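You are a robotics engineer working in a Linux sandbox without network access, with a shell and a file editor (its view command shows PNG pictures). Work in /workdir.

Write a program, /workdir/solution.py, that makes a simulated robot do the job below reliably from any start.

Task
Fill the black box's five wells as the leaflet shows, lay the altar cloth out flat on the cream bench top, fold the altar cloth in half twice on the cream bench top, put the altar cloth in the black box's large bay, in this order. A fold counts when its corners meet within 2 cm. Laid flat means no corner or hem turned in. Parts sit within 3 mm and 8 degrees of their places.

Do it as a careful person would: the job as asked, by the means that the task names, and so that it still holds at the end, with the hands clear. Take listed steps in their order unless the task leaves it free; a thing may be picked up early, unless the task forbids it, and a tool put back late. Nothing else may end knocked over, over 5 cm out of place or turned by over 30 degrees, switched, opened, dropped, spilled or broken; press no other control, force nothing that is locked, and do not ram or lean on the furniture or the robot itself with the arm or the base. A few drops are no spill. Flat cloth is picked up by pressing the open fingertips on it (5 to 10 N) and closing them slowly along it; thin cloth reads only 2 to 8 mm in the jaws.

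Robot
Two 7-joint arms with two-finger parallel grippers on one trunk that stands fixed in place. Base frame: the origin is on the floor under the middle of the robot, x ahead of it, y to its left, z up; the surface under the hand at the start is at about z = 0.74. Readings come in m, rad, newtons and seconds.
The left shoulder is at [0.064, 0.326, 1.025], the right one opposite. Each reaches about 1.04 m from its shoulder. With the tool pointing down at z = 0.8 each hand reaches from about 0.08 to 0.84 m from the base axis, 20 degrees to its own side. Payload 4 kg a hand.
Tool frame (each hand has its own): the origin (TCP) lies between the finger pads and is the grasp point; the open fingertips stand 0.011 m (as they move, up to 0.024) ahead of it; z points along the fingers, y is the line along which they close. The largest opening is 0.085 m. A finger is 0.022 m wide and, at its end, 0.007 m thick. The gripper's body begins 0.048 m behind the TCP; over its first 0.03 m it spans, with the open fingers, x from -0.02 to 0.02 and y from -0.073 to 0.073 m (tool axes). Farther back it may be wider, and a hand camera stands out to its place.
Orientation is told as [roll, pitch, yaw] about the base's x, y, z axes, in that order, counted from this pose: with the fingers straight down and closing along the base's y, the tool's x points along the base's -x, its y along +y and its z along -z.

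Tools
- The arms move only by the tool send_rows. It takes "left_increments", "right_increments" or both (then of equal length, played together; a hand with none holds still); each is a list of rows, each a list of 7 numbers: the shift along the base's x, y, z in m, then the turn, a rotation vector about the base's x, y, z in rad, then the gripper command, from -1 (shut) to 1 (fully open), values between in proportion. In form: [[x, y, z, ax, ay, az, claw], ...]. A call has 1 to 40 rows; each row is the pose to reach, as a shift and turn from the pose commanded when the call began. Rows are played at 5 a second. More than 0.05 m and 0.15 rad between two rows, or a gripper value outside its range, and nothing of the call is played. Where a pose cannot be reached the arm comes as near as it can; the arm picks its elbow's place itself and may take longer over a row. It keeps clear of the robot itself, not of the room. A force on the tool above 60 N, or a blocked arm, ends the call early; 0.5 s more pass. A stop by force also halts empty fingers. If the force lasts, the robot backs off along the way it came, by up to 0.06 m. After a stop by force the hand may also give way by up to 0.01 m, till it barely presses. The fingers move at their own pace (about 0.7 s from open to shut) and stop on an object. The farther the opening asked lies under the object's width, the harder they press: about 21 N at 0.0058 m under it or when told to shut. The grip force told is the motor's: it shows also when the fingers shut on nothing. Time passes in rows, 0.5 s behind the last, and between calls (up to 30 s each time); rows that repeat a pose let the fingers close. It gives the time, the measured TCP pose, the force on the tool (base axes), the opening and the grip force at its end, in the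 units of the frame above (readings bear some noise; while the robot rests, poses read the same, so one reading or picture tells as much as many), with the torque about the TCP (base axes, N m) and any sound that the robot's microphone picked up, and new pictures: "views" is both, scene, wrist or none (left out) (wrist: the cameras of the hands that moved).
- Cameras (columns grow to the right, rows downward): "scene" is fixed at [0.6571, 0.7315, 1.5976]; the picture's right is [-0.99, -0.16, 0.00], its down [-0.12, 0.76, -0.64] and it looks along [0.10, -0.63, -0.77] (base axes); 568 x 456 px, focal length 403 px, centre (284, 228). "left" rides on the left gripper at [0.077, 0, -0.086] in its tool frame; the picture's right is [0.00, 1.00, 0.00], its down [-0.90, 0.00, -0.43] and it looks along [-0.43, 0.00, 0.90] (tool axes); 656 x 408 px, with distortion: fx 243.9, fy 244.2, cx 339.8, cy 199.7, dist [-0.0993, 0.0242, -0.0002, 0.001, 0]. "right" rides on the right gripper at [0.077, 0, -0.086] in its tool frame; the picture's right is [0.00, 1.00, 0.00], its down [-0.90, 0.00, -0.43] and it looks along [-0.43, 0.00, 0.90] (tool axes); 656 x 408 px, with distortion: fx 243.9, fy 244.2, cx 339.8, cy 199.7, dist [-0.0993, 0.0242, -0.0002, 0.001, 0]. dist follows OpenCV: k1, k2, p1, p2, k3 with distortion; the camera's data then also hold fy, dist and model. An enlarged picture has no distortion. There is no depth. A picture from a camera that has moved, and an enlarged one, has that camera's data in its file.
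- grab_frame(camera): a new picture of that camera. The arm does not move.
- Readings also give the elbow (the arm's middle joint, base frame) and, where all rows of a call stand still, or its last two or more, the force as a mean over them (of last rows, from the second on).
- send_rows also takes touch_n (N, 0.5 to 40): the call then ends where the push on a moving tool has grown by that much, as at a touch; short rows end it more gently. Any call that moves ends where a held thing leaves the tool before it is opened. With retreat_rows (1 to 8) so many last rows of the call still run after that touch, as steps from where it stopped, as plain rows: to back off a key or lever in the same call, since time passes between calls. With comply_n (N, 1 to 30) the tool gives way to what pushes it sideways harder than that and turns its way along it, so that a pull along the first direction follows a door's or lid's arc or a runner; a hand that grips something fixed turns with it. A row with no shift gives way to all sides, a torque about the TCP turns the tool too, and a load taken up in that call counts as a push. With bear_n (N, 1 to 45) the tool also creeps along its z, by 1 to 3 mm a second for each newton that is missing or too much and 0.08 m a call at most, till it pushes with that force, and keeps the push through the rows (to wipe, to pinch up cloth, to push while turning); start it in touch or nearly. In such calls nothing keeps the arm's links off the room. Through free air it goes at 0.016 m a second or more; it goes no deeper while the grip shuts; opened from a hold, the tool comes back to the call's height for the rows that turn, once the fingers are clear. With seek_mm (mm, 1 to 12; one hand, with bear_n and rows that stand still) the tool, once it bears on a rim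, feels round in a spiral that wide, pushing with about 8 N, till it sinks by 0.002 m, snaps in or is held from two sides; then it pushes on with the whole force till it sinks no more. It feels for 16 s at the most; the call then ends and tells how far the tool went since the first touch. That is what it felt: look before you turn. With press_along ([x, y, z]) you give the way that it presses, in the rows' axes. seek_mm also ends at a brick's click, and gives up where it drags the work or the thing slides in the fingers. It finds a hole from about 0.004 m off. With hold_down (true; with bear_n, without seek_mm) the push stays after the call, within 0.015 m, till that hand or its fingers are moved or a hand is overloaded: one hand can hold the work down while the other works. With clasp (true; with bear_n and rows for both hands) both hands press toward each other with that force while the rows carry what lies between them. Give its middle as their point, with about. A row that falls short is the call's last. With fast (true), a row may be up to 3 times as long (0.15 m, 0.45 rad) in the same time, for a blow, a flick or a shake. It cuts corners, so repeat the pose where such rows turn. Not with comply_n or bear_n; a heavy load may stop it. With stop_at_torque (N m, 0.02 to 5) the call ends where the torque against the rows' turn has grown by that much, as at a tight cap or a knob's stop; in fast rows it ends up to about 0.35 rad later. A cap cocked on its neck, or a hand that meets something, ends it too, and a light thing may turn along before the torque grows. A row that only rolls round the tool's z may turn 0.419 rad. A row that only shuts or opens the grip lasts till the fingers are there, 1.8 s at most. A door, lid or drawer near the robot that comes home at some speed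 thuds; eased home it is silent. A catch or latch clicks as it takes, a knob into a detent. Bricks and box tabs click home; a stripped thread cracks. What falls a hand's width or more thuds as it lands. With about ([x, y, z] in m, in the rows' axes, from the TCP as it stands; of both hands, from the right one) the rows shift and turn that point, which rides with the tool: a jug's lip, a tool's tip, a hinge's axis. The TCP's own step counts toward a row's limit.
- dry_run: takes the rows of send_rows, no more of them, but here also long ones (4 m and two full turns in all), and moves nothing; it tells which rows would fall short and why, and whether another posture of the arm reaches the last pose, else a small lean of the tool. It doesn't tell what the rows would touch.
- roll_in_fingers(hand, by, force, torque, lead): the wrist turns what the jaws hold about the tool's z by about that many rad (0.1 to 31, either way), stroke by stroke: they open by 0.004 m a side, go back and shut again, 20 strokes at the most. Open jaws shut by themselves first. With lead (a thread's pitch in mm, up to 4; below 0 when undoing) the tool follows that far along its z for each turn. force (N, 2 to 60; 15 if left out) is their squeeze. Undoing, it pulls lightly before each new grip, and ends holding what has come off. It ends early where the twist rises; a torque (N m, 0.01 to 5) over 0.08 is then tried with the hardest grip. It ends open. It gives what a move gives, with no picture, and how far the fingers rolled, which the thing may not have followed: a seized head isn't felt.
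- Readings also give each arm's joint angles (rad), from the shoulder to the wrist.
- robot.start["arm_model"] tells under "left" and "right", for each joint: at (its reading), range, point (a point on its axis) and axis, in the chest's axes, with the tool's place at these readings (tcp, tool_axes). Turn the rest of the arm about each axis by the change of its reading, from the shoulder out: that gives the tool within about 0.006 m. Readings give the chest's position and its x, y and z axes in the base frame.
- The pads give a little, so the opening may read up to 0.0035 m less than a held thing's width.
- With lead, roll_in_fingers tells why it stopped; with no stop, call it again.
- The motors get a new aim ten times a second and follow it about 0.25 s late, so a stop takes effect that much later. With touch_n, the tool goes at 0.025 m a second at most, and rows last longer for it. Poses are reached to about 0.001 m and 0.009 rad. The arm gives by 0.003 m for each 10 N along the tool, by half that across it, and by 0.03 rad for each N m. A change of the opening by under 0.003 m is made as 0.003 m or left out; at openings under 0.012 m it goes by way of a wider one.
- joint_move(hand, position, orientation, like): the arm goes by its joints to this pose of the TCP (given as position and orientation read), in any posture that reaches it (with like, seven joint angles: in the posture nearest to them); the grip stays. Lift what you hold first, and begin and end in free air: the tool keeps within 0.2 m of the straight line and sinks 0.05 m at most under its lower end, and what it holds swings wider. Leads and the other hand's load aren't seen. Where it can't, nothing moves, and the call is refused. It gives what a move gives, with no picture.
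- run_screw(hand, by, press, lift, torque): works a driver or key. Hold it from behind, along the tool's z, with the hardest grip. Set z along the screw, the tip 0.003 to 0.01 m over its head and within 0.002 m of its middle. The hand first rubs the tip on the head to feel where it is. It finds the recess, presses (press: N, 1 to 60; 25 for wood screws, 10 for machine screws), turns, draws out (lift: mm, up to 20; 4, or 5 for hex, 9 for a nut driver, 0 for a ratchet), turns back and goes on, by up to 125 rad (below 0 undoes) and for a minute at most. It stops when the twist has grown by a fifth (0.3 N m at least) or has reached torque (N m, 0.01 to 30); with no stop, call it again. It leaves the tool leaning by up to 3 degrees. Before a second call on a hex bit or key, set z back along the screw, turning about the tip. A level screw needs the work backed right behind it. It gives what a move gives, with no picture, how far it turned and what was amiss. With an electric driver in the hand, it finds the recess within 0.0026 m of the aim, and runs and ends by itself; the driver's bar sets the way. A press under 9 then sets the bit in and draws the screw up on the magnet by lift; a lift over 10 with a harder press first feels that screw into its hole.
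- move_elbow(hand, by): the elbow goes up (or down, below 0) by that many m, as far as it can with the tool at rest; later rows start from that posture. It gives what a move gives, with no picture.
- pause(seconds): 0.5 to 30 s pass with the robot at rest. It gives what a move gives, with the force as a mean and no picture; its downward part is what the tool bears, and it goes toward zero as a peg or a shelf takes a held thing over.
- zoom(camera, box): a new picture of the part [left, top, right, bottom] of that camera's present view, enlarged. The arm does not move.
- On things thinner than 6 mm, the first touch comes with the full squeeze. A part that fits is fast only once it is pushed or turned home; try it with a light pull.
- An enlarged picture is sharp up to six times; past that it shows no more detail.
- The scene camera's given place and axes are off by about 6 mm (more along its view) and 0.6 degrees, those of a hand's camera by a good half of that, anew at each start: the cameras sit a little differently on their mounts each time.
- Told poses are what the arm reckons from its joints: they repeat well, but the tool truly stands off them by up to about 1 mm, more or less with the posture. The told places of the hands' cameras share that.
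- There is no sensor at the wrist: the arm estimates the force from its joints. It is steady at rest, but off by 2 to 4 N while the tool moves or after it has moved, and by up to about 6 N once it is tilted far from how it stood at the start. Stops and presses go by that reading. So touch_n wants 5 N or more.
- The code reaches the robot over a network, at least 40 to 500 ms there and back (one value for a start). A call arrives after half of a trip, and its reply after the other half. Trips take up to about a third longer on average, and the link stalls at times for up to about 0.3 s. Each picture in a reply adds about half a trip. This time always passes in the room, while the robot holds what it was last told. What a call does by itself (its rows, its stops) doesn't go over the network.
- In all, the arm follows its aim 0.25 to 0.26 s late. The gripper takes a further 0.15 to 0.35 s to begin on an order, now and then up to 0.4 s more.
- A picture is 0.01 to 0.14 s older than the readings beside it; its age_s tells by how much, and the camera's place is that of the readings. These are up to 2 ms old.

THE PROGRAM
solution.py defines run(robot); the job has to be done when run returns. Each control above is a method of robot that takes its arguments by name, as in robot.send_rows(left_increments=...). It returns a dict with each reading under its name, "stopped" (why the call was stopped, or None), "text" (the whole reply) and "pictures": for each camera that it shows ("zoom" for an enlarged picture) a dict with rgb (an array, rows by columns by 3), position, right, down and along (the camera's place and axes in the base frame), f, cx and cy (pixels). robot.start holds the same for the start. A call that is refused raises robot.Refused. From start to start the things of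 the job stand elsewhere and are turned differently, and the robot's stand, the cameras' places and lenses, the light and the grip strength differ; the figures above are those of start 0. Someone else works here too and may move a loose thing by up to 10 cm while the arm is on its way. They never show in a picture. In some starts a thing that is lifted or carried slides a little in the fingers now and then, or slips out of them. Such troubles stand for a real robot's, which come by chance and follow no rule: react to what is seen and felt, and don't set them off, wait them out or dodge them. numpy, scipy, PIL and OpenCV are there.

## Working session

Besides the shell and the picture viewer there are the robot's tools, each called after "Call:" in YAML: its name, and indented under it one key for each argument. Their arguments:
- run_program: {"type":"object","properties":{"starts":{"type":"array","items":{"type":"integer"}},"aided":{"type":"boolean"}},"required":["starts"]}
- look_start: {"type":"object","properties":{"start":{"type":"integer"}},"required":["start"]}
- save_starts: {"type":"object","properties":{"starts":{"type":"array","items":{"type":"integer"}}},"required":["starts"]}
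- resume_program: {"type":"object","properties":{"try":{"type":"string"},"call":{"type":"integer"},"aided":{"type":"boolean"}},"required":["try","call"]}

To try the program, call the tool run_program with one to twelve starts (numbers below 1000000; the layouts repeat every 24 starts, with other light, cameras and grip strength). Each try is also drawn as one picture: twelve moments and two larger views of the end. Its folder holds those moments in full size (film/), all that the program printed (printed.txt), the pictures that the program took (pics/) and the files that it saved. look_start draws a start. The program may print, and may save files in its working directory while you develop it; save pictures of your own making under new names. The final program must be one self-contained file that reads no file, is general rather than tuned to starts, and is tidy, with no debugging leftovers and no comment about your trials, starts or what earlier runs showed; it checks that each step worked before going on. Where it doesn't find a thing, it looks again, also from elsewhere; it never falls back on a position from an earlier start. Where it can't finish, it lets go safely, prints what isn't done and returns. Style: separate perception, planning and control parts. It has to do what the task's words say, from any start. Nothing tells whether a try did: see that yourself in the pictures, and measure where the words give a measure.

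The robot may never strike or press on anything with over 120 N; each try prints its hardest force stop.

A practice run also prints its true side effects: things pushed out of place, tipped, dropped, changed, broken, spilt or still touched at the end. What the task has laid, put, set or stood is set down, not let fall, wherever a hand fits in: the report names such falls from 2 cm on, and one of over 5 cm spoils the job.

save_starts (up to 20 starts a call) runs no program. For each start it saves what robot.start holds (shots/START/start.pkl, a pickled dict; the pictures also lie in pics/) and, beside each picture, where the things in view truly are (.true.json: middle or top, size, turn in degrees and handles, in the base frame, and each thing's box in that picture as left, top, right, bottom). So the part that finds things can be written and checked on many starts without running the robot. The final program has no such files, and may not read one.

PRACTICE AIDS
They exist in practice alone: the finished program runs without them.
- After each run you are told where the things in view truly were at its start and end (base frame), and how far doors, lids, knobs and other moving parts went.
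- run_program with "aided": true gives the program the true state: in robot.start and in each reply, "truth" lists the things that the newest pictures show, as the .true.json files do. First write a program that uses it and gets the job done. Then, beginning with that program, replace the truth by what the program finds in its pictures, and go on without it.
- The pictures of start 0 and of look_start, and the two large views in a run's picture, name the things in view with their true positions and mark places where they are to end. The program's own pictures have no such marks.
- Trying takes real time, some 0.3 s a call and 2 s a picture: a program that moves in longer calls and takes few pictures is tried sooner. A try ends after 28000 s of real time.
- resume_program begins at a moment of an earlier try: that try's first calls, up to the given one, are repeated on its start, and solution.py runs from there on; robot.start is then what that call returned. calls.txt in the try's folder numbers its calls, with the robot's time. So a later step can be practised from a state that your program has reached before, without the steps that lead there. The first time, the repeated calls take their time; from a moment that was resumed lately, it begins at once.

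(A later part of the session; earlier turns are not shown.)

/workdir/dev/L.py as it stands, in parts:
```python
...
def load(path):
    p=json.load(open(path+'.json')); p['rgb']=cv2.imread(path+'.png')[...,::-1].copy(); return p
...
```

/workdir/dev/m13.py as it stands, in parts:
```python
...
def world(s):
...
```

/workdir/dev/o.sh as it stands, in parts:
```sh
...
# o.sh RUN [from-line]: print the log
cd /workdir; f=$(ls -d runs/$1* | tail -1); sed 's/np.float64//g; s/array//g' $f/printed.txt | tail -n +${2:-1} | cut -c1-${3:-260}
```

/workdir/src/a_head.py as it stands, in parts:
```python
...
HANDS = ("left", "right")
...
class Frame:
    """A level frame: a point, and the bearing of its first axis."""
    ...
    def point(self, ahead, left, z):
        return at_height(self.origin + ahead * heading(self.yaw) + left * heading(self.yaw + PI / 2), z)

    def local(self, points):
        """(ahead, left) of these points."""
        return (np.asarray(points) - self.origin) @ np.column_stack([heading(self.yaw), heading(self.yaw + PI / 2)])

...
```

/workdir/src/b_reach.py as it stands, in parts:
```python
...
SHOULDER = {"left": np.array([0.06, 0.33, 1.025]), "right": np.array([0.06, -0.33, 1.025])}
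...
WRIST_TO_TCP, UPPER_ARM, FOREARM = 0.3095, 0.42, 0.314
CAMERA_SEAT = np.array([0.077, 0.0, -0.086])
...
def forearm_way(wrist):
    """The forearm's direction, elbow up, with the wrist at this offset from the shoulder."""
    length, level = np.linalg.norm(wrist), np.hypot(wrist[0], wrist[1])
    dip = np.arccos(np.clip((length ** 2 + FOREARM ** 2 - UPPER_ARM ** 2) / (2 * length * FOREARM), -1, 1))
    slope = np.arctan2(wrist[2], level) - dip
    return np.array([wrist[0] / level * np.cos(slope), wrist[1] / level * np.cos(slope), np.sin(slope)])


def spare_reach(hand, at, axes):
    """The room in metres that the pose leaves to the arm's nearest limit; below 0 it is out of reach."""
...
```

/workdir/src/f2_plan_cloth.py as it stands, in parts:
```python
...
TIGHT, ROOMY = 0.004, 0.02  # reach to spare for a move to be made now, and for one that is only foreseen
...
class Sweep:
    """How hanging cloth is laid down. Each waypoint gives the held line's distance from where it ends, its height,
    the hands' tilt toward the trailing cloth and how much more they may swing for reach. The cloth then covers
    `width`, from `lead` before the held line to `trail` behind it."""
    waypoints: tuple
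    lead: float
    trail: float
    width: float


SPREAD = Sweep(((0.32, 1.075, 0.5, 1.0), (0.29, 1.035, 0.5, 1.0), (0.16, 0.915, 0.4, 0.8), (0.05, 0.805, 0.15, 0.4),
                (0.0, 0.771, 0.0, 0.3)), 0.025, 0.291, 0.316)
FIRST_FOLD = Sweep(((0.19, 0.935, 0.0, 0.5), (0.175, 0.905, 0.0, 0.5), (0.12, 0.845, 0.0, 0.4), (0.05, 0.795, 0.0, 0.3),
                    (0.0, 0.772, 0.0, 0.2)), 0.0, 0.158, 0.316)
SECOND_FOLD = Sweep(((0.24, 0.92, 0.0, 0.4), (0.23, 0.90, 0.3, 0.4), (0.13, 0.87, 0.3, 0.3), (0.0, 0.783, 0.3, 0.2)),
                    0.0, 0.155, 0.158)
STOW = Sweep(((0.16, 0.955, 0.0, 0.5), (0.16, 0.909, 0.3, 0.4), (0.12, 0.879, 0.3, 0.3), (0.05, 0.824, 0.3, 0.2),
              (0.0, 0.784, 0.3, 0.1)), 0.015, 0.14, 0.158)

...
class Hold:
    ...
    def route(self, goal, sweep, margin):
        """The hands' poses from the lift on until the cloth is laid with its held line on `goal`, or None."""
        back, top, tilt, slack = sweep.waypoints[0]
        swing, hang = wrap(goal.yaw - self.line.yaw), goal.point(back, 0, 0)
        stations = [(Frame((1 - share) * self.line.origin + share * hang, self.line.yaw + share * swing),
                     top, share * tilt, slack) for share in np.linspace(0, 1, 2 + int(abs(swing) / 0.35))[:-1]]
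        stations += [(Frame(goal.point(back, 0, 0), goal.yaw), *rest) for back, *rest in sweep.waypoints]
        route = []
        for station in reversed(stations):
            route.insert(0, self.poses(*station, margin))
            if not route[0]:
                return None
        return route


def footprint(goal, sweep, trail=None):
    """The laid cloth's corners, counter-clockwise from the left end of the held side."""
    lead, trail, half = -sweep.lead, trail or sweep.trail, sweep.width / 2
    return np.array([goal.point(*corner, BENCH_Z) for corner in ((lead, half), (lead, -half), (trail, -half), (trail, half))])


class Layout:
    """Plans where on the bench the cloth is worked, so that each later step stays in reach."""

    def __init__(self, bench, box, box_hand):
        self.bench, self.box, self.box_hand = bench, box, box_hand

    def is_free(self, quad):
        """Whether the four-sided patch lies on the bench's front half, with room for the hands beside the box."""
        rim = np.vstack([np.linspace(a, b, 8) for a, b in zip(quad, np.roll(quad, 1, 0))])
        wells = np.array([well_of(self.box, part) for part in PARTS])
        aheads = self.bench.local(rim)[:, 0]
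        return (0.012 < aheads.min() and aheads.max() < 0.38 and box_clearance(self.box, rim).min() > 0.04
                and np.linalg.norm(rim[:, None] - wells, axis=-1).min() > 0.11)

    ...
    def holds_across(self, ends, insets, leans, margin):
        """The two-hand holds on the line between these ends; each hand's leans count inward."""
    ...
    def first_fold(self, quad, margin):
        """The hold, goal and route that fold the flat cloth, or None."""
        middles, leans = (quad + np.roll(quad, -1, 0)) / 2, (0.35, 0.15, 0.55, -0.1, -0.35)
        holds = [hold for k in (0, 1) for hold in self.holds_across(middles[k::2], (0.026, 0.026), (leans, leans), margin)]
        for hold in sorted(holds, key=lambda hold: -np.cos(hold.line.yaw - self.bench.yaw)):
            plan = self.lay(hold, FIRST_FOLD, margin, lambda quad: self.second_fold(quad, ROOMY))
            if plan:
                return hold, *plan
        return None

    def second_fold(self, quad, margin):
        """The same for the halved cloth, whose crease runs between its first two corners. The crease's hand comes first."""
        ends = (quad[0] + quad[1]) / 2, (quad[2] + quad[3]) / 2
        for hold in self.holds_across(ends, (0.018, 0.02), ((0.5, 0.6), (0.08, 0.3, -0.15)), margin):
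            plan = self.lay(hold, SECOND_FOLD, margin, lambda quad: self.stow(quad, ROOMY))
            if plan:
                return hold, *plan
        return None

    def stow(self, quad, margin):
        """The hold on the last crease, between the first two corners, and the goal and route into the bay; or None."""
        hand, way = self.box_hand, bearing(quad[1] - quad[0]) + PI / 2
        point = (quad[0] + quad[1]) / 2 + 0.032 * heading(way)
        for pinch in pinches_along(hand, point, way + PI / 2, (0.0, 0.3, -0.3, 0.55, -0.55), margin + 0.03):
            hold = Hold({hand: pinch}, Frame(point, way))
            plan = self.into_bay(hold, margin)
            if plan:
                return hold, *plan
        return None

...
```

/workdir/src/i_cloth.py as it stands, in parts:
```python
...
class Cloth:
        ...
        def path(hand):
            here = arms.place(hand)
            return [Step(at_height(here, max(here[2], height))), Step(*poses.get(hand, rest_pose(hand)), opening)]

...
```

Call:
run_program:
  starts: [3]
  aided: true

```text
start 3: the program ran to its end; ended at 65 s after 262 calls; force stops 0; side effects: none; picture: runs/047_start3/film.png
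truly, at the start (base frame, m): altar kit box middle [0.769, -0.378, 0.757], turned -93.0 degrees; votive candle middle [0.592, -0.322, 0.769], turned -90.0 degrees; moon oil bottle middle [0.654, -0.118, 0.779], turned -130.0 degrees; rose salt jar middle [0.582, -0.438, 0.771], turned -107.0 degrees; jade point middle [0.616, -0.261, 0.776], turned -88.0 degrees; incense tube middle [0.617, -0.381, 0.772], turned -115.0 degrees; altar cloth middle [0.727, 0.349, 0.761], its own corners [[0.628, 0.423, 0.742], [0.646, 0.276, 0.741], [0.698, 0.228, 0.741], [0.849, 0.38, 0.741]], 33% lying open; cream bench top top [0.9, 0.05, 0.74], turned -180.0 degrees; black box's large bay top [0.77, -0.352, 0.744], turned 177.0 degrees
truly, at the end (base frame, m): altar kit box middle [0.769, -0.378, 0.757], turned -93.0 degrees; votive candle middle [0.592, -0.322, 0.769], turned -90.0 degrees; moon oil bottle middle [0.654, -0.118, 0.779], turned -130.0 degrees; rose salt jar middle [0.582, -0.438, 0.771], turned -107.0 degrees; jade point middle [0.616, -0.261, 0.776], turned -88.0 degrees; incense tube middle [0.617, -0.381, 0.772], turned -115.0 degrees; altar cloth middle [0.727, 0.349, 0.761], its own corners [[0.628, 0.423, 0.742], [0.646, 0.276, 0.741], [0.698, 0.228, 0.741], [0.849, 0.38, 0.741]], 33% lying open; cream bench top top [0.9, 0.05, 0.74], turned -180.0 degrees; black box's large bay top [0.77, -0.352, 0.744], turned 177.0 degrees
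[ 15.8] False 7 every row is in reach
[ 15.8] False 11 every row is in reach
[ 15.8] True 8 every row is in reach
[ 15.8] False 10 every row is in reach
[ 15.8] True 8 every row is in reach
[ 15.8] False 8 every row is in reach
[ 15.8] False 8 every row is in reach
[ 15.8] False 7 every row is in reach
[ 15.8] False 9 every row is in reach
[ 15.8] False 9 every row is in reach
[ 15.8] False 13 left hand would fall short: row 12, 13 (row 12: the arm would meet the other arm; short by 0.007 m and 0.0 rad; another posture of the arm reaches the last pose)
[ 15.8] False 10 every row is in reach
[ 15.8] False 8 every row is in reach
[ 15.8] True 9 every row is in reach
[ 15.8] True 9 every row is in reach
[ 15.8] True 8 every row is in reach
[ 15.8] True 8 every row is in reach
[ 15.8] False 8 every row is in reach
[ 15.8] False 11 every row is in reach
[ 15.8] True 7 every row is in reach
[ 15.8] False 8 every row is in reach
[ 15.8] True 7 every row is in reach
[ 15.8] False 11 every row is in reach
[ 15.8] True 7 every row is in reach
```

```bash
cd /workdir; cat > dev/m17.py <<'E'
import sys,pickle; sys.path.insert(0,'dev'); from m13 import *
D=pickle.load(open('runs/047_start3/apart.pkl','rb'))
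def balls(poses):
    B=[]
    for hand in HANDS:
        at, axes = poses[hand]; wrist = at - WRIST_TO_TCP * axes[:, 2]; forearm = forearm_way(wrist - SHOULDER[hand])
        B.append(np.array([wrist - back * forearm for back in np.linspace(0, FOREARM, 6)]+[at - back * axes[:, 2] for back in (0.05, 0.12, 0.18, 0.24)] + [at + axes @ CAMERA_SEAT]))
    return B
radii = np.array([0.065] * 6 + [0.05, 0.05, 0.055, 0.055, 0.03]); R=[]
for poses,t,n in D:
    B=balls(poses); g=np.linalg.norm(B[0][:,None]-B[1],axis=-1)-radii[:,None]-radii; i,j=np.unravel_index(g.argmin(),g.shape)
    R.append((g.min(),i,j,B[0][0,1]-B[1][0,1],'ok' if 'every' in t else t[:150]))
for r in sorted(R):
    if r[0]<0.01 or r[4]!='ok' or r[3]<-0.04: print('%.3f %d %d cross %.2f %s'%r)
E
python3 dev/m17.py
```

```text
-0.068 2 0 cross -0.03 left hand would fall short: row 9 (row 9: the arm would meet the other arm; short by 0.019 m and 0.0 rad; another posture of the arm reaches the last 
-0.051 10 10 cross 0.24 ok
-0.049 10 10 cross 0.21 ok
-0.047 10 10 cross 0.22 ok
-0.046 10 10 cross 0.26 ok
-0.046 10 10 cross 0.28 ok
-0.046 10 10 cross 0.24 ok
-0.046 10 10 cross -0.04 left hand would fall short: row 12 (row 12: the arm would meet the other arm; short by 0.079 m and 0.0 rad; another posture of the arm reaches the las
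-0.042 10 10 cross 0.14 right hand would fall short: row 8, 9 (row 8: joint 4 at its end (1 is at the shoulder); short by 0.046 m and 0.332 rad; another posture of the arm re
-0.041 7 10 cross -0.04 ok
-0.041 7 10 cross 0.10 ok
-0.041 6 10 cross 0.14 ok
-0.040 10 10 cross 0.08 ok
-0.040 10 10 cross 0.22 ok
-0.039 10 10 cross 0.31 ok
-0.038 10 10 cross 0.30 ok
-0.038 10 10 cross 0.01 right hand would fall short: row 10, 11 (row 10: joint 6 at its end (1 is at the shoulder); short by 0.03 m and 0.314 rad; another posture of the arm 
-0.038 10 10 cross 0.22 ok
-0.038 10 10 cross 0.16 ok
-0.038 10 10 cross 0.29 ok
-0.037 10 10 cross 0.01 ok
-0.036 10 10 cross 0.00 ok
-0.035 10 10 cross 0.24 ok
-0.035 10 10 cross 0.01 ok
-0.035 10 10 cross 0.27 ok
-0.034 10 6 cross 0.17 ok
-0.034 10 10 cross 0.24 ok
-0.034 10 10 cross 0.22 ok
-0.034 10 10 cross 0.28 ok
-0.034 10 10 cross 0.16 ok
-0.034 0 4 cross -0.03 right hand would fall short: row 5 (row 5: joint 4 at its end (1 is at the shoulder); short by 0.007 m and 0.0 rad; another posture of the arm reaches
-0.034 10 10 cross -0.01 left hand would fall short: row 12, 13 (row 12: the arm would meet the other arm; short by 0.007 m and 0.0 rad; another posture of the arm reaches the
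-0.033 6 10 cross 0.21 ok
-0.033 10 10 cross 0.25 ok
-0.032 10 10 cross 0.27 ok
-0.032 10 10 cross 0.21 ok
-0.032 6 10 cross 0.18 ok
-0.031 10 10 cross 0.17 ok
-0.031 10 10 cross 0.25 ok
-0.031 10 10 cross 0.21 ok
-0.031 10 10 cross 0.16 ok
-0.031 10 10 cross 0.31 ok
-0.030 10 10 cross 0.12 ok
-0.030 10 7 cross 0.13 ok
-0.030 5 0 cross -0.07 ok
-0.029 10 10 cross 0.12 right hand would fall short: row 8, 9 (row 8: joint 6 at its end (1 is at the shoulder); short by 0.025 m and 0.175 rad; another posture of the arm re
-0.029 10 10 cross 0.32 right hand would fall short: row 5 (row 5: joint 4 at its end (1 is at the shoulder); short by 0.015 m and 0.052 rad; another posture of the arm reach
-0.029 7 10 cross -0.02 ok
-0.028 10 10 cross 0.17 ok
-0.028 10 10 cross 0.23 ok
-0.028 10 10 cross 0.18 ok
-0.028 10 6 cross 0.14 ok
-0.027 10 10 cross 0.25 ok
-0.027 10 10 cross 0.02 ok
-0.027 10 10 cross 0.05 ok
-0.027 10 10 cross 0.31 ok
-0.027 10 10 cross 0.19 ok
-0.026 10 10 cross 0.24 ok
-0.025 10 6 cross 0.19 ok
-0.025 10 10 cross 0.20 ok
-0.025 10 10 cross 0.34 ok
-0.025 10 10 cross -0.03 left hand would fall short: row 12 (row 12: the arm would meet the other arm; short by 0.06 m and 0.0 rad; another posture of the arm reaches the last
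-0.025 10 10 cross 0.31 ok
-0.025 10 10 cross 0.28 ok
-0.025 10 10 cross 0.29 ok
-0.025 10 10 cross 0.18 ok
-0.025 10 10 cross 0.33 ok
-0.024 10 10 cross 0.21 right hand would fall short: row 7 (row 7: joint 4 at its end (1 is at the shoulder); short by 0.016 m and 0.087 rad; another posture of the arm reach
-0.023 10 10 cross 0.16 ok
-0.023 10 10 cross 0.05 ok
-0.023 10 10 cross 0.07 ok
-0.023 10 10 cross 0.20 ok
-0.023 7 10 cross -0.02 ok
-0.023 10 10 cross 0.22 right hand would fall short: row 5, 6 (row 5: joint 4 at its end (1 is at the shoulder); short by 0.021 m and 0.087 rad; another posture of the arm re
-0.022 7 10 cross 0.02 ok
-0.022 10 10 cross 0.18 ok
-0.022 7 10 cross 0.03 ok
-0.022 3 0 cross 0.04 ok
-0.022 10 10 cross 0.01 right hand would fall short: row 10 (row 10: joint 6 at its end (1 is at the shoulder); short by 0.012 m and 0.157 rad; another posture of the arm rea
-0.022 10 10 cross 0.31 ok
-0.020 7 10 cross 0.15 ok
-0.020 10 10 cross 0.32 ok
-0.020 7 10 cross 0.21 ok
-0.020 7 10 cross 0.20 ok
-0.019 10 10 cross 0.21 ok
-0.019 10 10 cross 0.31 ok
-0.018 10 10 cross 0.21 ok
-0.018 10 10 cross 0.24 ok
-0.018 10 10 cross 0.01 right hand would fall short: row 10 (row 10: joint 6 at its end (1 is at the shoulder); short by 0.013 m and 0.157 rad; another posture of the arm rea
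-0.017 7 10 cross -0.03 ok
-0.017 10 10 cross 0.31 ok
-0.016 10 10 cross 0.15 ok
-0.016 10 10 cross 0.33 ok
-0.015 7 10 cross 0.02 ok
-0.014 10 7 cross 0.04 ok
-0.013 10 7 cross 0.09 ok
-0.013 7 10 cross 0.22 ok
-0.012 10 10 cross 0.35 ok
-0.011 10 10 cross 0.11 ok
-0.011 10 7 cross 0.00 ok
-0.010 7 10 cross 0.21 ok
-0.010 10 7 cross -0.06 ok
-0.009 7 10 cross 0.18 ok
-0.009 7 10 cross 0.19 ok
-0.009 10 10 cross 0.37 ok
-0.008 7 10 cross 0.17 ok
-0.008 7 10 cross 0.24 ok
-0.008 10 7 cross 0.13 ok
-0.008 10 10 cross 0.19 ok
-0.006 7 10 cross 0.13 ok
-0.006 7 10 cross 0.02 ok
-0.006 10 7 cross 0.04 right hand would fall short: row 5 (row 5: joint 4 at its end (1 is at the shoulder); short by 0.007 m and 0.0 rad; another posture of the arm reaches
-0.005 3 0 cross -0.00 ok
-0.005 7 10 cross 0.04 ok
-0.005 7 10 cross 0.20 ok
-0.004 3 0 cross -0.03 ok
-0.004 7 10 cross 0.24 right hand would fall short: row 6 (row 6: joint 4 at its end (1 is at the shoulder); short by 0.007 m and 0.017 rad; another posture of the arm reach
-0.003 10 10 cross 0.31 ok
-0.003 10 7 cross 0.11 ok
-0.003 7 10 cross -0.02 ok
-0.003 10 10 cross 0.32 ok
-0.003 10 7 cross 0.01 ok
-0.002 10 7 cross 0.13 ok
-0.002 10 7 cross 0.08 ok
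-0.001 7 10 cross -0.03 ok
-0.000 10 10 cross 0.38 ok
0.000 10 10 cross 0.27 ok
0.001 10 10 cross 0.07 ok
0.001 7 10 cross -0.06 ok
0.001 7 10 cross 0.04 ok
0.002 10 7 cross -0.02 ok
0.002 7 10 cross 0.10 ok
0.002 7 10 cross 0.03 ok
0.003 4 0 cross 0.01 ok
0.004 10 7 cross 0.22 ok
0.004 7 10 cross 0.02 ok
0.005 7 10 cross 0.03 ok
0.006 7 10 cross -0.05 ok
0.006 10 10 cross 0.16 right hand would fall short: row 9, 10 (row 9: joint 6 at its end (1 is at the shoulder); short by 0.019 m and 0.14 rad; another posture of the arm re
0.007 7 10 cross 0.12 ok
0.007 7 10 cross -0.03 ok
0.007 10 7 cross 0.21 ok
0.007 7 10 cross 0.03 ok
0.007 10 7 cross 0.27 right hand would fall short: row 4, 5 (row 4: joint 4 at its end (1 is at the shoulder); short by 0.046 m and 0.14 rad; another posture of the arm rea
0.007 10 7 cross -0.07 ok
0.007 10 7 cross -0.01 left hand would fall short: row 5, 6, 7 (row 5: joint 4 at its end (1 is at the shoulder); short by 0.047 m and 0.105 rad; another posture of the arm 
0.008 7 10 cross -0.03 ok
0.009 10 7 cross 0.23 ok
0.009 7 10 cross 0.25 ok
0.010 10 7 cross 0.01 ok
0.011 7 10 cross -0.06 ok
0.012 10 10 cross -0.00 right hand would fall short: row 10, 11, 12 (row 10: joint 6, 7 at its end (1 is at the shoulder); short by 0.047 m and 0.017 rad; another posture of 
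0.016 10 10 cross -0.01 left hand would fall short: row 11 (row 11: the arm would meet the other arm; short by 0.065 m and 0.0 rad; another posture of the arm reaches the las
0.024 7 10 cross -0.06 ok
0.033 10 10 cross 0.40 right hand would fall short: row 6 (row 6: joint 4 at its end (1 is at the shoulder); short by 0.022 m and 0.105 rad; another posture of the arm reach
0.034 7 10 cross -0.05 ok
0.077 0 5 cross -0.05 ok
0.111 2 5 cross -0.04 ok
0.112 10 10 cross 0.26 right hand would fall short: row 9 (row 9: joint 6 at its end (1 is at the shoulder); short by 0.01 m and 0.105 rad; another posture of the arm reache
0.173 2 5 cross 0.01 left hand would fall short: row 4, 6 (row 4: joint 4 at its end (1 is at the shoulder); short by 0.076 m and 0.087 rad; another posture of the arm rea
```

```bash
cd /workdir; cat >> dev/m17.py <<'E'
print()
for poses,t,n in D:
    B=balls(poses)
    if 'other arm' in t or (B[0][0,1]-B[1][0,1]<0.01 and 'every' in t):
        g=np.linalg.norm(B[0][:6,None]-B[1][:6],axis=-1)
        print('FAIL' if 'other' in t else 'ok  ','L',poses['left'][0].round(2),'wr',B[0][0].round(2),'R',poses['right'][0].round(2),'wr',B[1][0].round(2),'%.3f'%g.min())
E
python3 dev/m17.py | sed -n '/^$/,$p' | sort
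```

```text
FAIL L [ 0.5  -0.02  0.9 ] wr [ 0.63 -0.04  1.18] R [ 0.4  -0.01  0.9 ] wr [0.34 0.   1.2 ] 0.129
FAIL L [0.39 0.03 0.79] wr [0.26 0.02 1.07] R [0.51 0.04 0.79] wr [0.59 0.05 1.09] 0.212
FAIL L [0.51 0.03 0.79] wr [0.61 0.02 1.08] R [0.39 0.04 0.79] wr [0.41 0.04 1.1 ] 0.119
FAIL L [0.57 0.02 0.9 ] wr [0.65 0.01 1.2 ] R [0.41 0.02 0.9 ] wr [0.28 0.02 1.18] 0.182
FAIL L [0.78 0.08 0.79] wr [0.73 0.09 1.09] R [0.69 0.1  0.79] wr [0.57 0.12 1.08] 0.062
ok   L [ 0.33 -0.08  0.79] wr [ 0.21 -0.09  1.07] R [ 0.59 -0.07  0.79] wr [ 0.6  -0.07  1.1 ] 0.253
ok   L [ 0.35 -0.09  0.9 ] wr [ 0.2  -0.11  1.17] R [ 0.6  -0.06  0.9 ] wr [ 0.62 -0.06  1.21] 0.207
ok   L [ 0.37 -0.06  0.79] wr [ 0.22 -0.08  1.06] R [ 0.63 -0.04  0.79] wr [ 0.61 -0.04  1.1 ] 0.241
ok   L [ 0.41 -0.    0.9 ] wr [ 0.25 -0.01  1.16] R [0.53 0.   0.9 ] wr [0.56 0.   1.21] 0.211
ok   L [ 0.44 -0.04  0.9 ] wr [ 0.3  -0.04  1.17] R [ 0.6  -0.03  0.9 ] wr [ 0.6  -0.03  1.21] 0.177
ok   L [ 0.46 -0.12  0.9 ] wr [ 0.29 -0.13  1.15] R [ 0.58 -0.12  0.9 ] wr [ 0.61 -0.12  1.21] 0.196
ok   L [ 0.51 -0.1   0.79] wr [ 0.37 -0.14  1.06] R [ 0.62 -0.06  0.79] wr [ 0.57 -0.08  1.09] 0.149
ok   L [ 0.51 -0.13  0.79] wr [ 0.52 -0.13  1.1 ] R [ 0.42 -0.11  0.79] wr [ 0.32 -0.1   1.08] 0.149
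ok   L [ 0.53 -0.1   0.9 ] wr [ 0.39 -0.1   1.18] R [ 0.65 -0.1   0.9 ] wr [ 0.6  -0.1   1.21] 0.130
ok   L [ 0.54 -0.11  0.79] wr [ 0.4  -0.11  1.07] R [ 0.66 -0.11  0.79] wr [ 0.63 -0.11  1.1 ] 0.167
ok   L [ 0.55 -0.02  0.79] wr [ 0.49 -0.01  1.09] R [ 0.43 -0.01  0.79] wr [0.27 0.01 1.05] 0.183
ok   L [ 0.57 -0.1   0.79] wr [ 0.41 -0.15  1.05] R [ 0.69 -0.07  0.79] wr [ 0.64 -0.08  1.1 ] 0.154
ok   L [ 0.61 -0.1   0.79] wr [ 0.61 -0.1   1.1 ] R [ 0.45 -0.1   0.79] wr [ 0.27 -0.1   1.05] 0.222
ok   L [0.41 0.02 0.79] wr [0.31 0.02 1.08] R [0.53 0.01 0.79] wr [0.62 0.01 1.09] 0.199
ok   L [0.46 0.04 0.79] wr [0.28 0.04 1.04] R [0.62 0.04 0.79] wr [0.57 0.04 1.1 ] 0.212
ok   L [0.46 0.08 0.79] wr [0.36 0.07 1.08] R [0.58 0.09 0.79] wr [0.59 0.09 1.1 ] 0.150
ok   L [0.48 0.03 0.79] wr [0.29 0.03 1.04] R [0.64 0.04 0.79] wr [0.64 0.04 1.1 ] 0.219
ok   L [0.48 0.05 0.9 ] wr [0.36 0.04 1.19] R [0.6  0.06 0.9 ] wr [0.63 0.06 1.21] 0.143
ok   L [0.52 0.28 0.9 ] wr [0.55 0.28 1.21] R [0.4  0.28 0.9 ] wr [0.22 0.29 1.15] 0.227
ok   L [0.53 0.08 0.79] wr [0.58 0.08 1.09] R [0.41 0.08 0.79] wr [0.24 0.08 1.05] 0.250
ok   L [0.53 0.14 0.9 ] wr [0.58 0.14 1.21] R [0.41 0.14 0.9 ] wr [0.28 0.15 1.18] 0.177
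ok   L [0.53 0.15 0.9 ] wr [0.54 0.15 1.21] R [0.41 0.17 0.9 ] wr [0.27 0.18 1.17] 0.182
ok   L [0.53 0.28 0.79] wr [0.5  0.29 1.1 ] R [0.38 0.31 0.79] wr [0.24 0.33 1.07] 0.227
ok   L [0.54 0.19 0.9 ] wr [0.58 0.18 1.21] R [0.42 0.22 0.9 ] wr [0.3  0.25 1.18] 0.157
ok   L [0.55 0.08 0.79] wr [0.54 0.08 1.1 ] R [0.44 0.09 0.79] wr [0.29 0.11 1.06] 0.197
ok   L [0.56 0.12 0.79] wr [0.52 0.13 1.1 ] R [0.46 0.14 0.79] wr [0.37 0.16 1.08] 0.124
ok   L [0.56 0.28 0.9 ] wr [0.52 0.29 1.21] R [0.44 0.3  0.9 ] wr [0.28 0.33 1.16] 0.185
ok   L [0.57 0.17 0.9 ] wr [0.55 0.17 1.21] R [0.45 0.18 0.9 ] wr [0.3  0.2  1.17] 0.166
ok   L [0.58 0.02 0.9 ] wr [0.55 0.03 1.21] R [0.46 0.05 0.9 ] wr [0.3  0.09 1.16] 0.164
ok   L [0.59 0.12 0.79] wr [0.58 0.12 1.1 ] R [0.47 0.14 0.79] wr [0.35 0.15 1.08] 0.168
ok   L [0.61 0.15 0.79] wr [0.56 0.16 1.09] R [0.51 0.17 0.79] wr [0.35 0.2  1.05] 0.184
ok   L [0.61 0.18 0.79] wr [0.63 0.18 1.1 ] R [0.49 0.21 0.79] wr [0.4  0.24 1.08] 0.148
ok   L [0.63 0.02 0.9 ] wr [0.64 0.02 1.21] R [0.51 0.01 0.9 ] wr [0.38 0.01 1.18] 0.149
ok   L [0.64 0.07 0.9 ] wr [0.66 0.07 1.21] R [0.52 0.08 0.9 ] wr [0.36 0.1  1.16] 0.142
ok   L [0.65 0.23 0.79] wr [0.61 0.24 1.1 ] R [0.49 0.24 0.79] wr [0.3  0.26 1.04] 0.238
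ok   L [0.66 0.   0.79] wr [0.64 0.   1.1 ] R [ 0.5  -0.    0.79] wr [ 0.32 -0.    1.05] 0.210
ok   L [0.66 0.   0.79] wr [0.66 0.   1.1 ] R [0.54 0.02 0.79] wr [0.42 0.03 1.08] 0.126
ok   L [0.66 0.19 0.79] wr [0.69 0.19 1.1 ] R [0.54 0.18 0.79] wr [0.42 0.18 1.07] 0.157
ok   L [0.68 0.22 0.79] wr [0.69 0.22 1.1 ] R [0.56 0.22 0.79] wr [0.46 0.22 1.08] 0.125
ok   L [0.69 0.31 0.9 ] wr [0.68 0.31 1.21] R [0.43 0.33 0.9 ] wr [0.28 0.34 1.17] 0.165
ok   L [0.7  0.05 0.9 ] wr [0.65 0.06 1.21] R [0.45 0.11 0.9 ] wr [0.35 0.13 1.19] 0.100
ok   L [0.72 0.18 0.79] wr [0.68 0.18 1.1 ] R [0.62 0.19 0.79] wr [0.49 0.2  1.07] 0.120
ok   L [0.75 0.26 0.79] wr [0.72 0.26 1.1 ] R [0.49 0.27 0.79] wr [0.32 0.27 1.05] 0.199
```

```bash
cd /workdir; cp -r src src_bak_1400 2>/dev/null; mv src_bak_1400 tmp/; python3 - <<'E'
import re
p='src/f2_plan_cloth.py'; s=open(p).read()
s=s.replace('''    the hands' tilt toward the trailing cloth and how much more they may swing for reach. The cloth then covers
    `width`, from `lead` before the held line to `trail` behind it."""
    waypoints: tuple
    lead: float
    trail: float
    width: float
''','''    the hands' tilt toward the trailing cloth and how much more they may swing for reach. The cloth then covers
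    `width`, from `lead` before the held line to `trail` behind it. The lift before leans that way by `drift`."""
    waypoints: tuple
    lead: float
    trail: float
    width: float
    drift: float = 0.0
''')
s=s.replace('''SPREAD = Sweep(((0.32, 1.075, 0.5, 1.0), (0.29, 1.035, 0.5, 1.0),''','''SPREAD = Sweep(((0.3, 1.075, 0.5, 1.0), (0.28, 1.035, 0.5, 1.0),''')
s=s.replace('''(0.0, 0.784, 0.3, 0.1)), 0.015, 0.14, 0.158)''','''(0.0, 0.784, 0.3, 0.1)), 0.015, 0.145, 0.158, 0.1)''')
s=s.replace('''radii = np.array([0.065] * 6 + [0.05, 0.05, 0.055, 0.055, 0.03])''','''radii = np.array([0.057] * 6 + [0.04, 0.042, 0.048, 0.048, 0.03])''')
s=s.replace('''        stations = [(Frame((1 - share) * self.line.origin + share * hang, self.line.yaw + share * swing),
''','''        stations = [(Frame((1 - share) * self.line.point(sweep.drift, 0, 0) + share * hang, self.line.yaw + share * swing),
''')
s=s.replace('''    def __init__(self, bench, box, box_hand):
        self.bench, self.box, self.box_hand = bench, box, box_hand
''','''    def __init__(self, bench, box, box_hand, usual):
        """With `usual`, only the leans of the hands that suit each step best are tried."""
        self.bench, self.box, self.box_hand, self.usual = bench, box, box_hand, usual

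    def leans(self, best, others):
        return best if self.usual else best + others
''')
s=s.replace('''        middles, leans = (quad + np.roll(quad, -1, 0)) / 2, (0.35, 0.15, 0.55, -0.1, -0.35)
''','''        middles, leans = (quad + np.roll(quad, -1, 0)) / 2, self.leans((0.35, 0.5), (0.15, -0.1, -0.35))
''')
s=s.replace('''        for hold in self.holds_across(ends, (0.018, 0.02), ((0.5, 0.6), (0.08, 0.3, -0.15)), margin):
''','''        leans = self.leans((0.5,), (0.6,)), self.leans((0.08,), (0.3, -0.15))
        for hold in self.holds_across(ends, (0.018, 0.02), leans, margin):
''')
s=s.replace('''(0.0, 0.3, -0.3, 0.55, -0.55), margin + 0.03)''','''self.leans((0.0,), (0.3, -0.3, 0.55, -0.55)), margin + 0.03)''')
open(p,'w').write(s)
E
cat > dev/m16.py <<'E'
import sys; sys.path.insert(0,'dev'); from m13 import *
for s in map(int,sys.argv[2:]):
    bench,box,c=world(s); L=Layout(bench,box,'right',bool(int(sys.argv[1]))); print('== start',s,'front %.2f'%np.linalg.norm(bench.origin),'box',bench.local(box.origin).round(2))
    ok=[]; t=time.process_time()
    for left in np.arange(-0.15,0.46,0.015):
        sq=footprint(Frame(bench.point(0.025+SPREAD.lead,left,0),bench.yaw),SPREAD)
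        if not L.is_free(sq): continue
        p=L.first_fold(sq,ROOMY)
        if p: ok.append(round(left,3)); last=p
    print('  ok',ok[:1],ok[-1:],'%.1f s'%(time.process_time()-t))
    if not ok: continue
    p=last; print('     fold1',fmt(bench,p))
    p=L.second_fold(footprint(p[1],FIRST_FOLD),TIGHT); print('     fold2',p and fmt(bench,p))
    if not p: continue
    p=L.stow(footprint(p[1],SECOND_FOLD),TIGHT); print('     stow',p and fmt(bench,p))
E
python3 dev/m16.py 1 3 14 22 1 9 6 0 8 2>&1 | sed 's/np.float64//g'
```

```text
== start 3 front 0.54 box [ 0.23 -0.35]
  ok [] [] 182.0 s
== start 14 front 0.54 box [ 0.23 -0.2 ]
  ok [] [] 23.9 s
== start 22 front 0.54 box [ 0.21 -0.22]
  ok [] [] 49.4 s
== start 1 front 0.54 box [ 0.24 -0.26]
  ok [] [] 63.5 s
== start 9 front 0.49 box [ 0.21 -0.34]
  ok [(-0.03)] [(0.285)] 0.7 s
     fold1 {'r': ([0.18, 0.15], 90, (0.5)), 'l': ([0.18, 0.42], -90, (0.35))} turn 0 goal [0.02, -0.03] way 0
     fold2 {'l': ([0.04, -0.03], 0, (0.5)), 'r': ([0.16, -0.03], 0, (-0.08))} turn 0 goal [0.1, -0.08] way 90
     stow {'r': ([0.1, -0.05], 0, (-0.0))} turn -89 goal [0.15, -0.34] way 1
== start 6 front 0.49 box [ 0.22 -0.26]
  ok [(0.06)] [(0.285)] 0.4 s
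     fold1 {'r': ([0.18, 0.15], 90, (0.5)), 'l': ([0.18, 0.42], -90, (0.35))} turn 0 goal [0.02, 0.06] way 0
     fold2 {'r': ([0.04, 0.06], 0, (0.5)), 'l': ([0.16, 0.06], 0, (-0.08))} turn 0 goal [0.1, -0.05] way 90
     stow {'r': ([0.1, -0.02], -180, (0.0))} turn -88 goal [0.16, -0.26] way 2
== start 0 front 0.49 box [ 0.27 -0.3 ]
  ok [(0.03)] [(0.285)] 0.6 s
     fold1 {'r': ([0.18, 0.15], 90, (0.5)), 'l': ([0.18, 0.42], -90, (0.35))} turn 0 goal [0.02, 0.03] way 0
     fold2 {'r': ([0.04, 0.03], 0, (0.5)), 'l': ([0.16, 0.03], 0, (-0.08))} turn 0 goal [0.1, -0.05] way 90
     stow {'r': ([0.1, -0.02], -180, (0.0))} turn -80 goal [0.21, -0.31] way 10
== start 8 front 0.49 box [ 0.25 -0.3 ]
  ok [(0.03)] [(0.285)] 0.5 s
     fold1 {'r': ([0.18, 0.15], 90, (0.5)), 'l': ([0.18, 0.42], -90, (0.35))} turn 0 goal [0.02, 0.06] way 0
     fold2 {'r': ([0.04, 0.06], 0, (0.5)), 'l': ([0.16, 0.06], 0, (-0.08))} turn 0 goal [0.1, -0.05] way 90
     stow {'r': ([0.1, -0.02], -180, (0.0))} turn -110 goal [0.19, -0.28] way -20
```

```bash
cd /workdir; cat > dev/m18.py <<'E'
import sys; sys.path.insert(0,'dev'); from m13 import *
bench,box,c=world(3); L=Layout(bench,box,'right',True)
def gap(poses):
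    B=[]
    for hand in HANDS:
        at, axes = poses[hand]; wrist = at - WRIST_TO_TCP * axes[:, 2]; forearm = forearm_way(wrist - SHOULDER[hand])
        B.append(np.array([wrist - back * forearm for back in np.linspace(0, FOREARM, 6)]+[at - back * axes[:, 2] for back in (0.05, 0.12, 0.18, 0.24)] + [at + axes @ CAMERA_SEAT]))
    radii = np.array([0.057] * 6 + [0.04, 0.042, 0.048, 0.048, 0.03]); g=np.linalg.norm(B[0][:,None]-B[1],axis=-1)-radii[:,None]-radii
    return '%.3f %s'%(g.min(),tuple(map(int,np.unravel_index(g.argmin(),g.shape))))
g['hands_apart']=lambda poses:(print('      spare',{h:round(float(spare_reach(h,*poses[h])),3) for h in poses},'tilt',{h:round(float(np.arccos(-poses[h][1][2,2])),2) for h in poses},gap(poses)),True)[1]
for yc in (0.12,0.18,0.24):
    quad=footprint(Frame(bench.point(0.02,yc,0),0),FIRST_FOLD); ends = (quad[0] + quad[1]) / 2, (quad[2] + quad[3]) / 2
    for hold in L.holds_across(ends,(0.018,0.02),((0.5,),(0.08,)),ROOMY):
        if hold.line.yaw>0: continue
        print(yc,{h:p.point.round(2) for h,p in hold.pinches.items()},hold.line.yaw)
        print(bool(hold.route(Frame(bench.point(0.02,0.08,0),0),SECOND_FOLD,ROOMY)))
E
python3 dev/m18.py
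```

```text
      spare {'right': 0.1, 'left': 0.049} tilt {'right': 0.5, 'left': 0.08} 0.031 (7, 10)
0.18 {'right': array([0.58, 0.18, 0.74]), 'left': array([0.7 , 0.18, 0.74])} -1.5707963267948966
      spare {'right': 0.191, 'left': 0.088} tilt {'right': 0.58, 'left': 0.31} 0.031 (7, 10)
      spare {'right': 0.141, 'left': 0.103} tilt {'right': 0.58, 'left': 0.31} 0.031 (7, 10)
      spare {'right': 0.042, 'left': 0.054} tilt {'right': 0.58, 'left': 0.31} 0.031 (7, 10)
      spare {'right': 0.031, 'left': 0.042} tilt {'right': 0.68, 'left': 0.33} 0.058 (7, 10)
      spare {'right': 0.027, 'left': 0.051} tilt {'right': 0.5, 'left': 0.3} 0.036 (7, 10)
      spare {'right': 0.088, 'left': 0.028} tilt {'right': 0.5, 'left': 0.18} 0.024 (7, 10)
      spare {'right': 0.119, 'left': 0.041} tilt {'right': 0.5, 'left': 0.16} 0.016 (7, 10)
      spare {'right': 0.115, 'left': 0.027} tilt {'right': 0.5, 'left': 0.05} 0.020 (7, 10)
      spare {'right': 0.078, 'left': 0.021} tilt {'right': 0.5, 'left': 0.08} -0.033 (5, 0)
True
      spare {'right': 0.051, 'left': 0.059} tilt {'right': 0.5, 'left': 0.08} 0.031 (7, 10)
0.24 {'right': array([0.58, 0.24, 0.74]), 'left': array([0.7 , 0.24, 0.74])} -1.5707963267948966
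      spare {'right': 0.191, 'left': 0.088} tilt {'right': 0.58, 'left': 0.31} 0.031 (7, 10)
      spare {'right': 0.141, 'left': 0.103} tilt {'right': 0.58, 'left': 0.31} 0.031 (7, 10)
      spare {'right': 0.042, 'left': 0.054} tilt {'right': 0.58, 'left': 0.31} 0.031 (7, 10)
      spare {'right': 0.031, 'left': 0.042} tilt {'right': 0.68, 'left': 0.33} 0.058 (7, 10)
      spare {'right': 0.023, 'left': 0.02} tilt {'right': 0.5, 'left': 0.21} 0.032 (7, 10)
      spare {'right': 0.077, 'left': 0.032} tilt {'right': 0.5, 'left': 0.18} 0.023 (7, 10)
      spare {'right': 0.098, 'left': 0.046} tilt {'right': 0.5, 'left': 0.16} 0.015 (7, 10)
      spare {'right': 0.081, 'left': 0.035} tilt {'right': 0.5, 'left': 0.05} 0.019 (7, 10)
      spare {'right': 0.031, 'left': 0.031} tilt {'right': 0.5, 'left': 0.08} -0.041 (5, 0)
True
```

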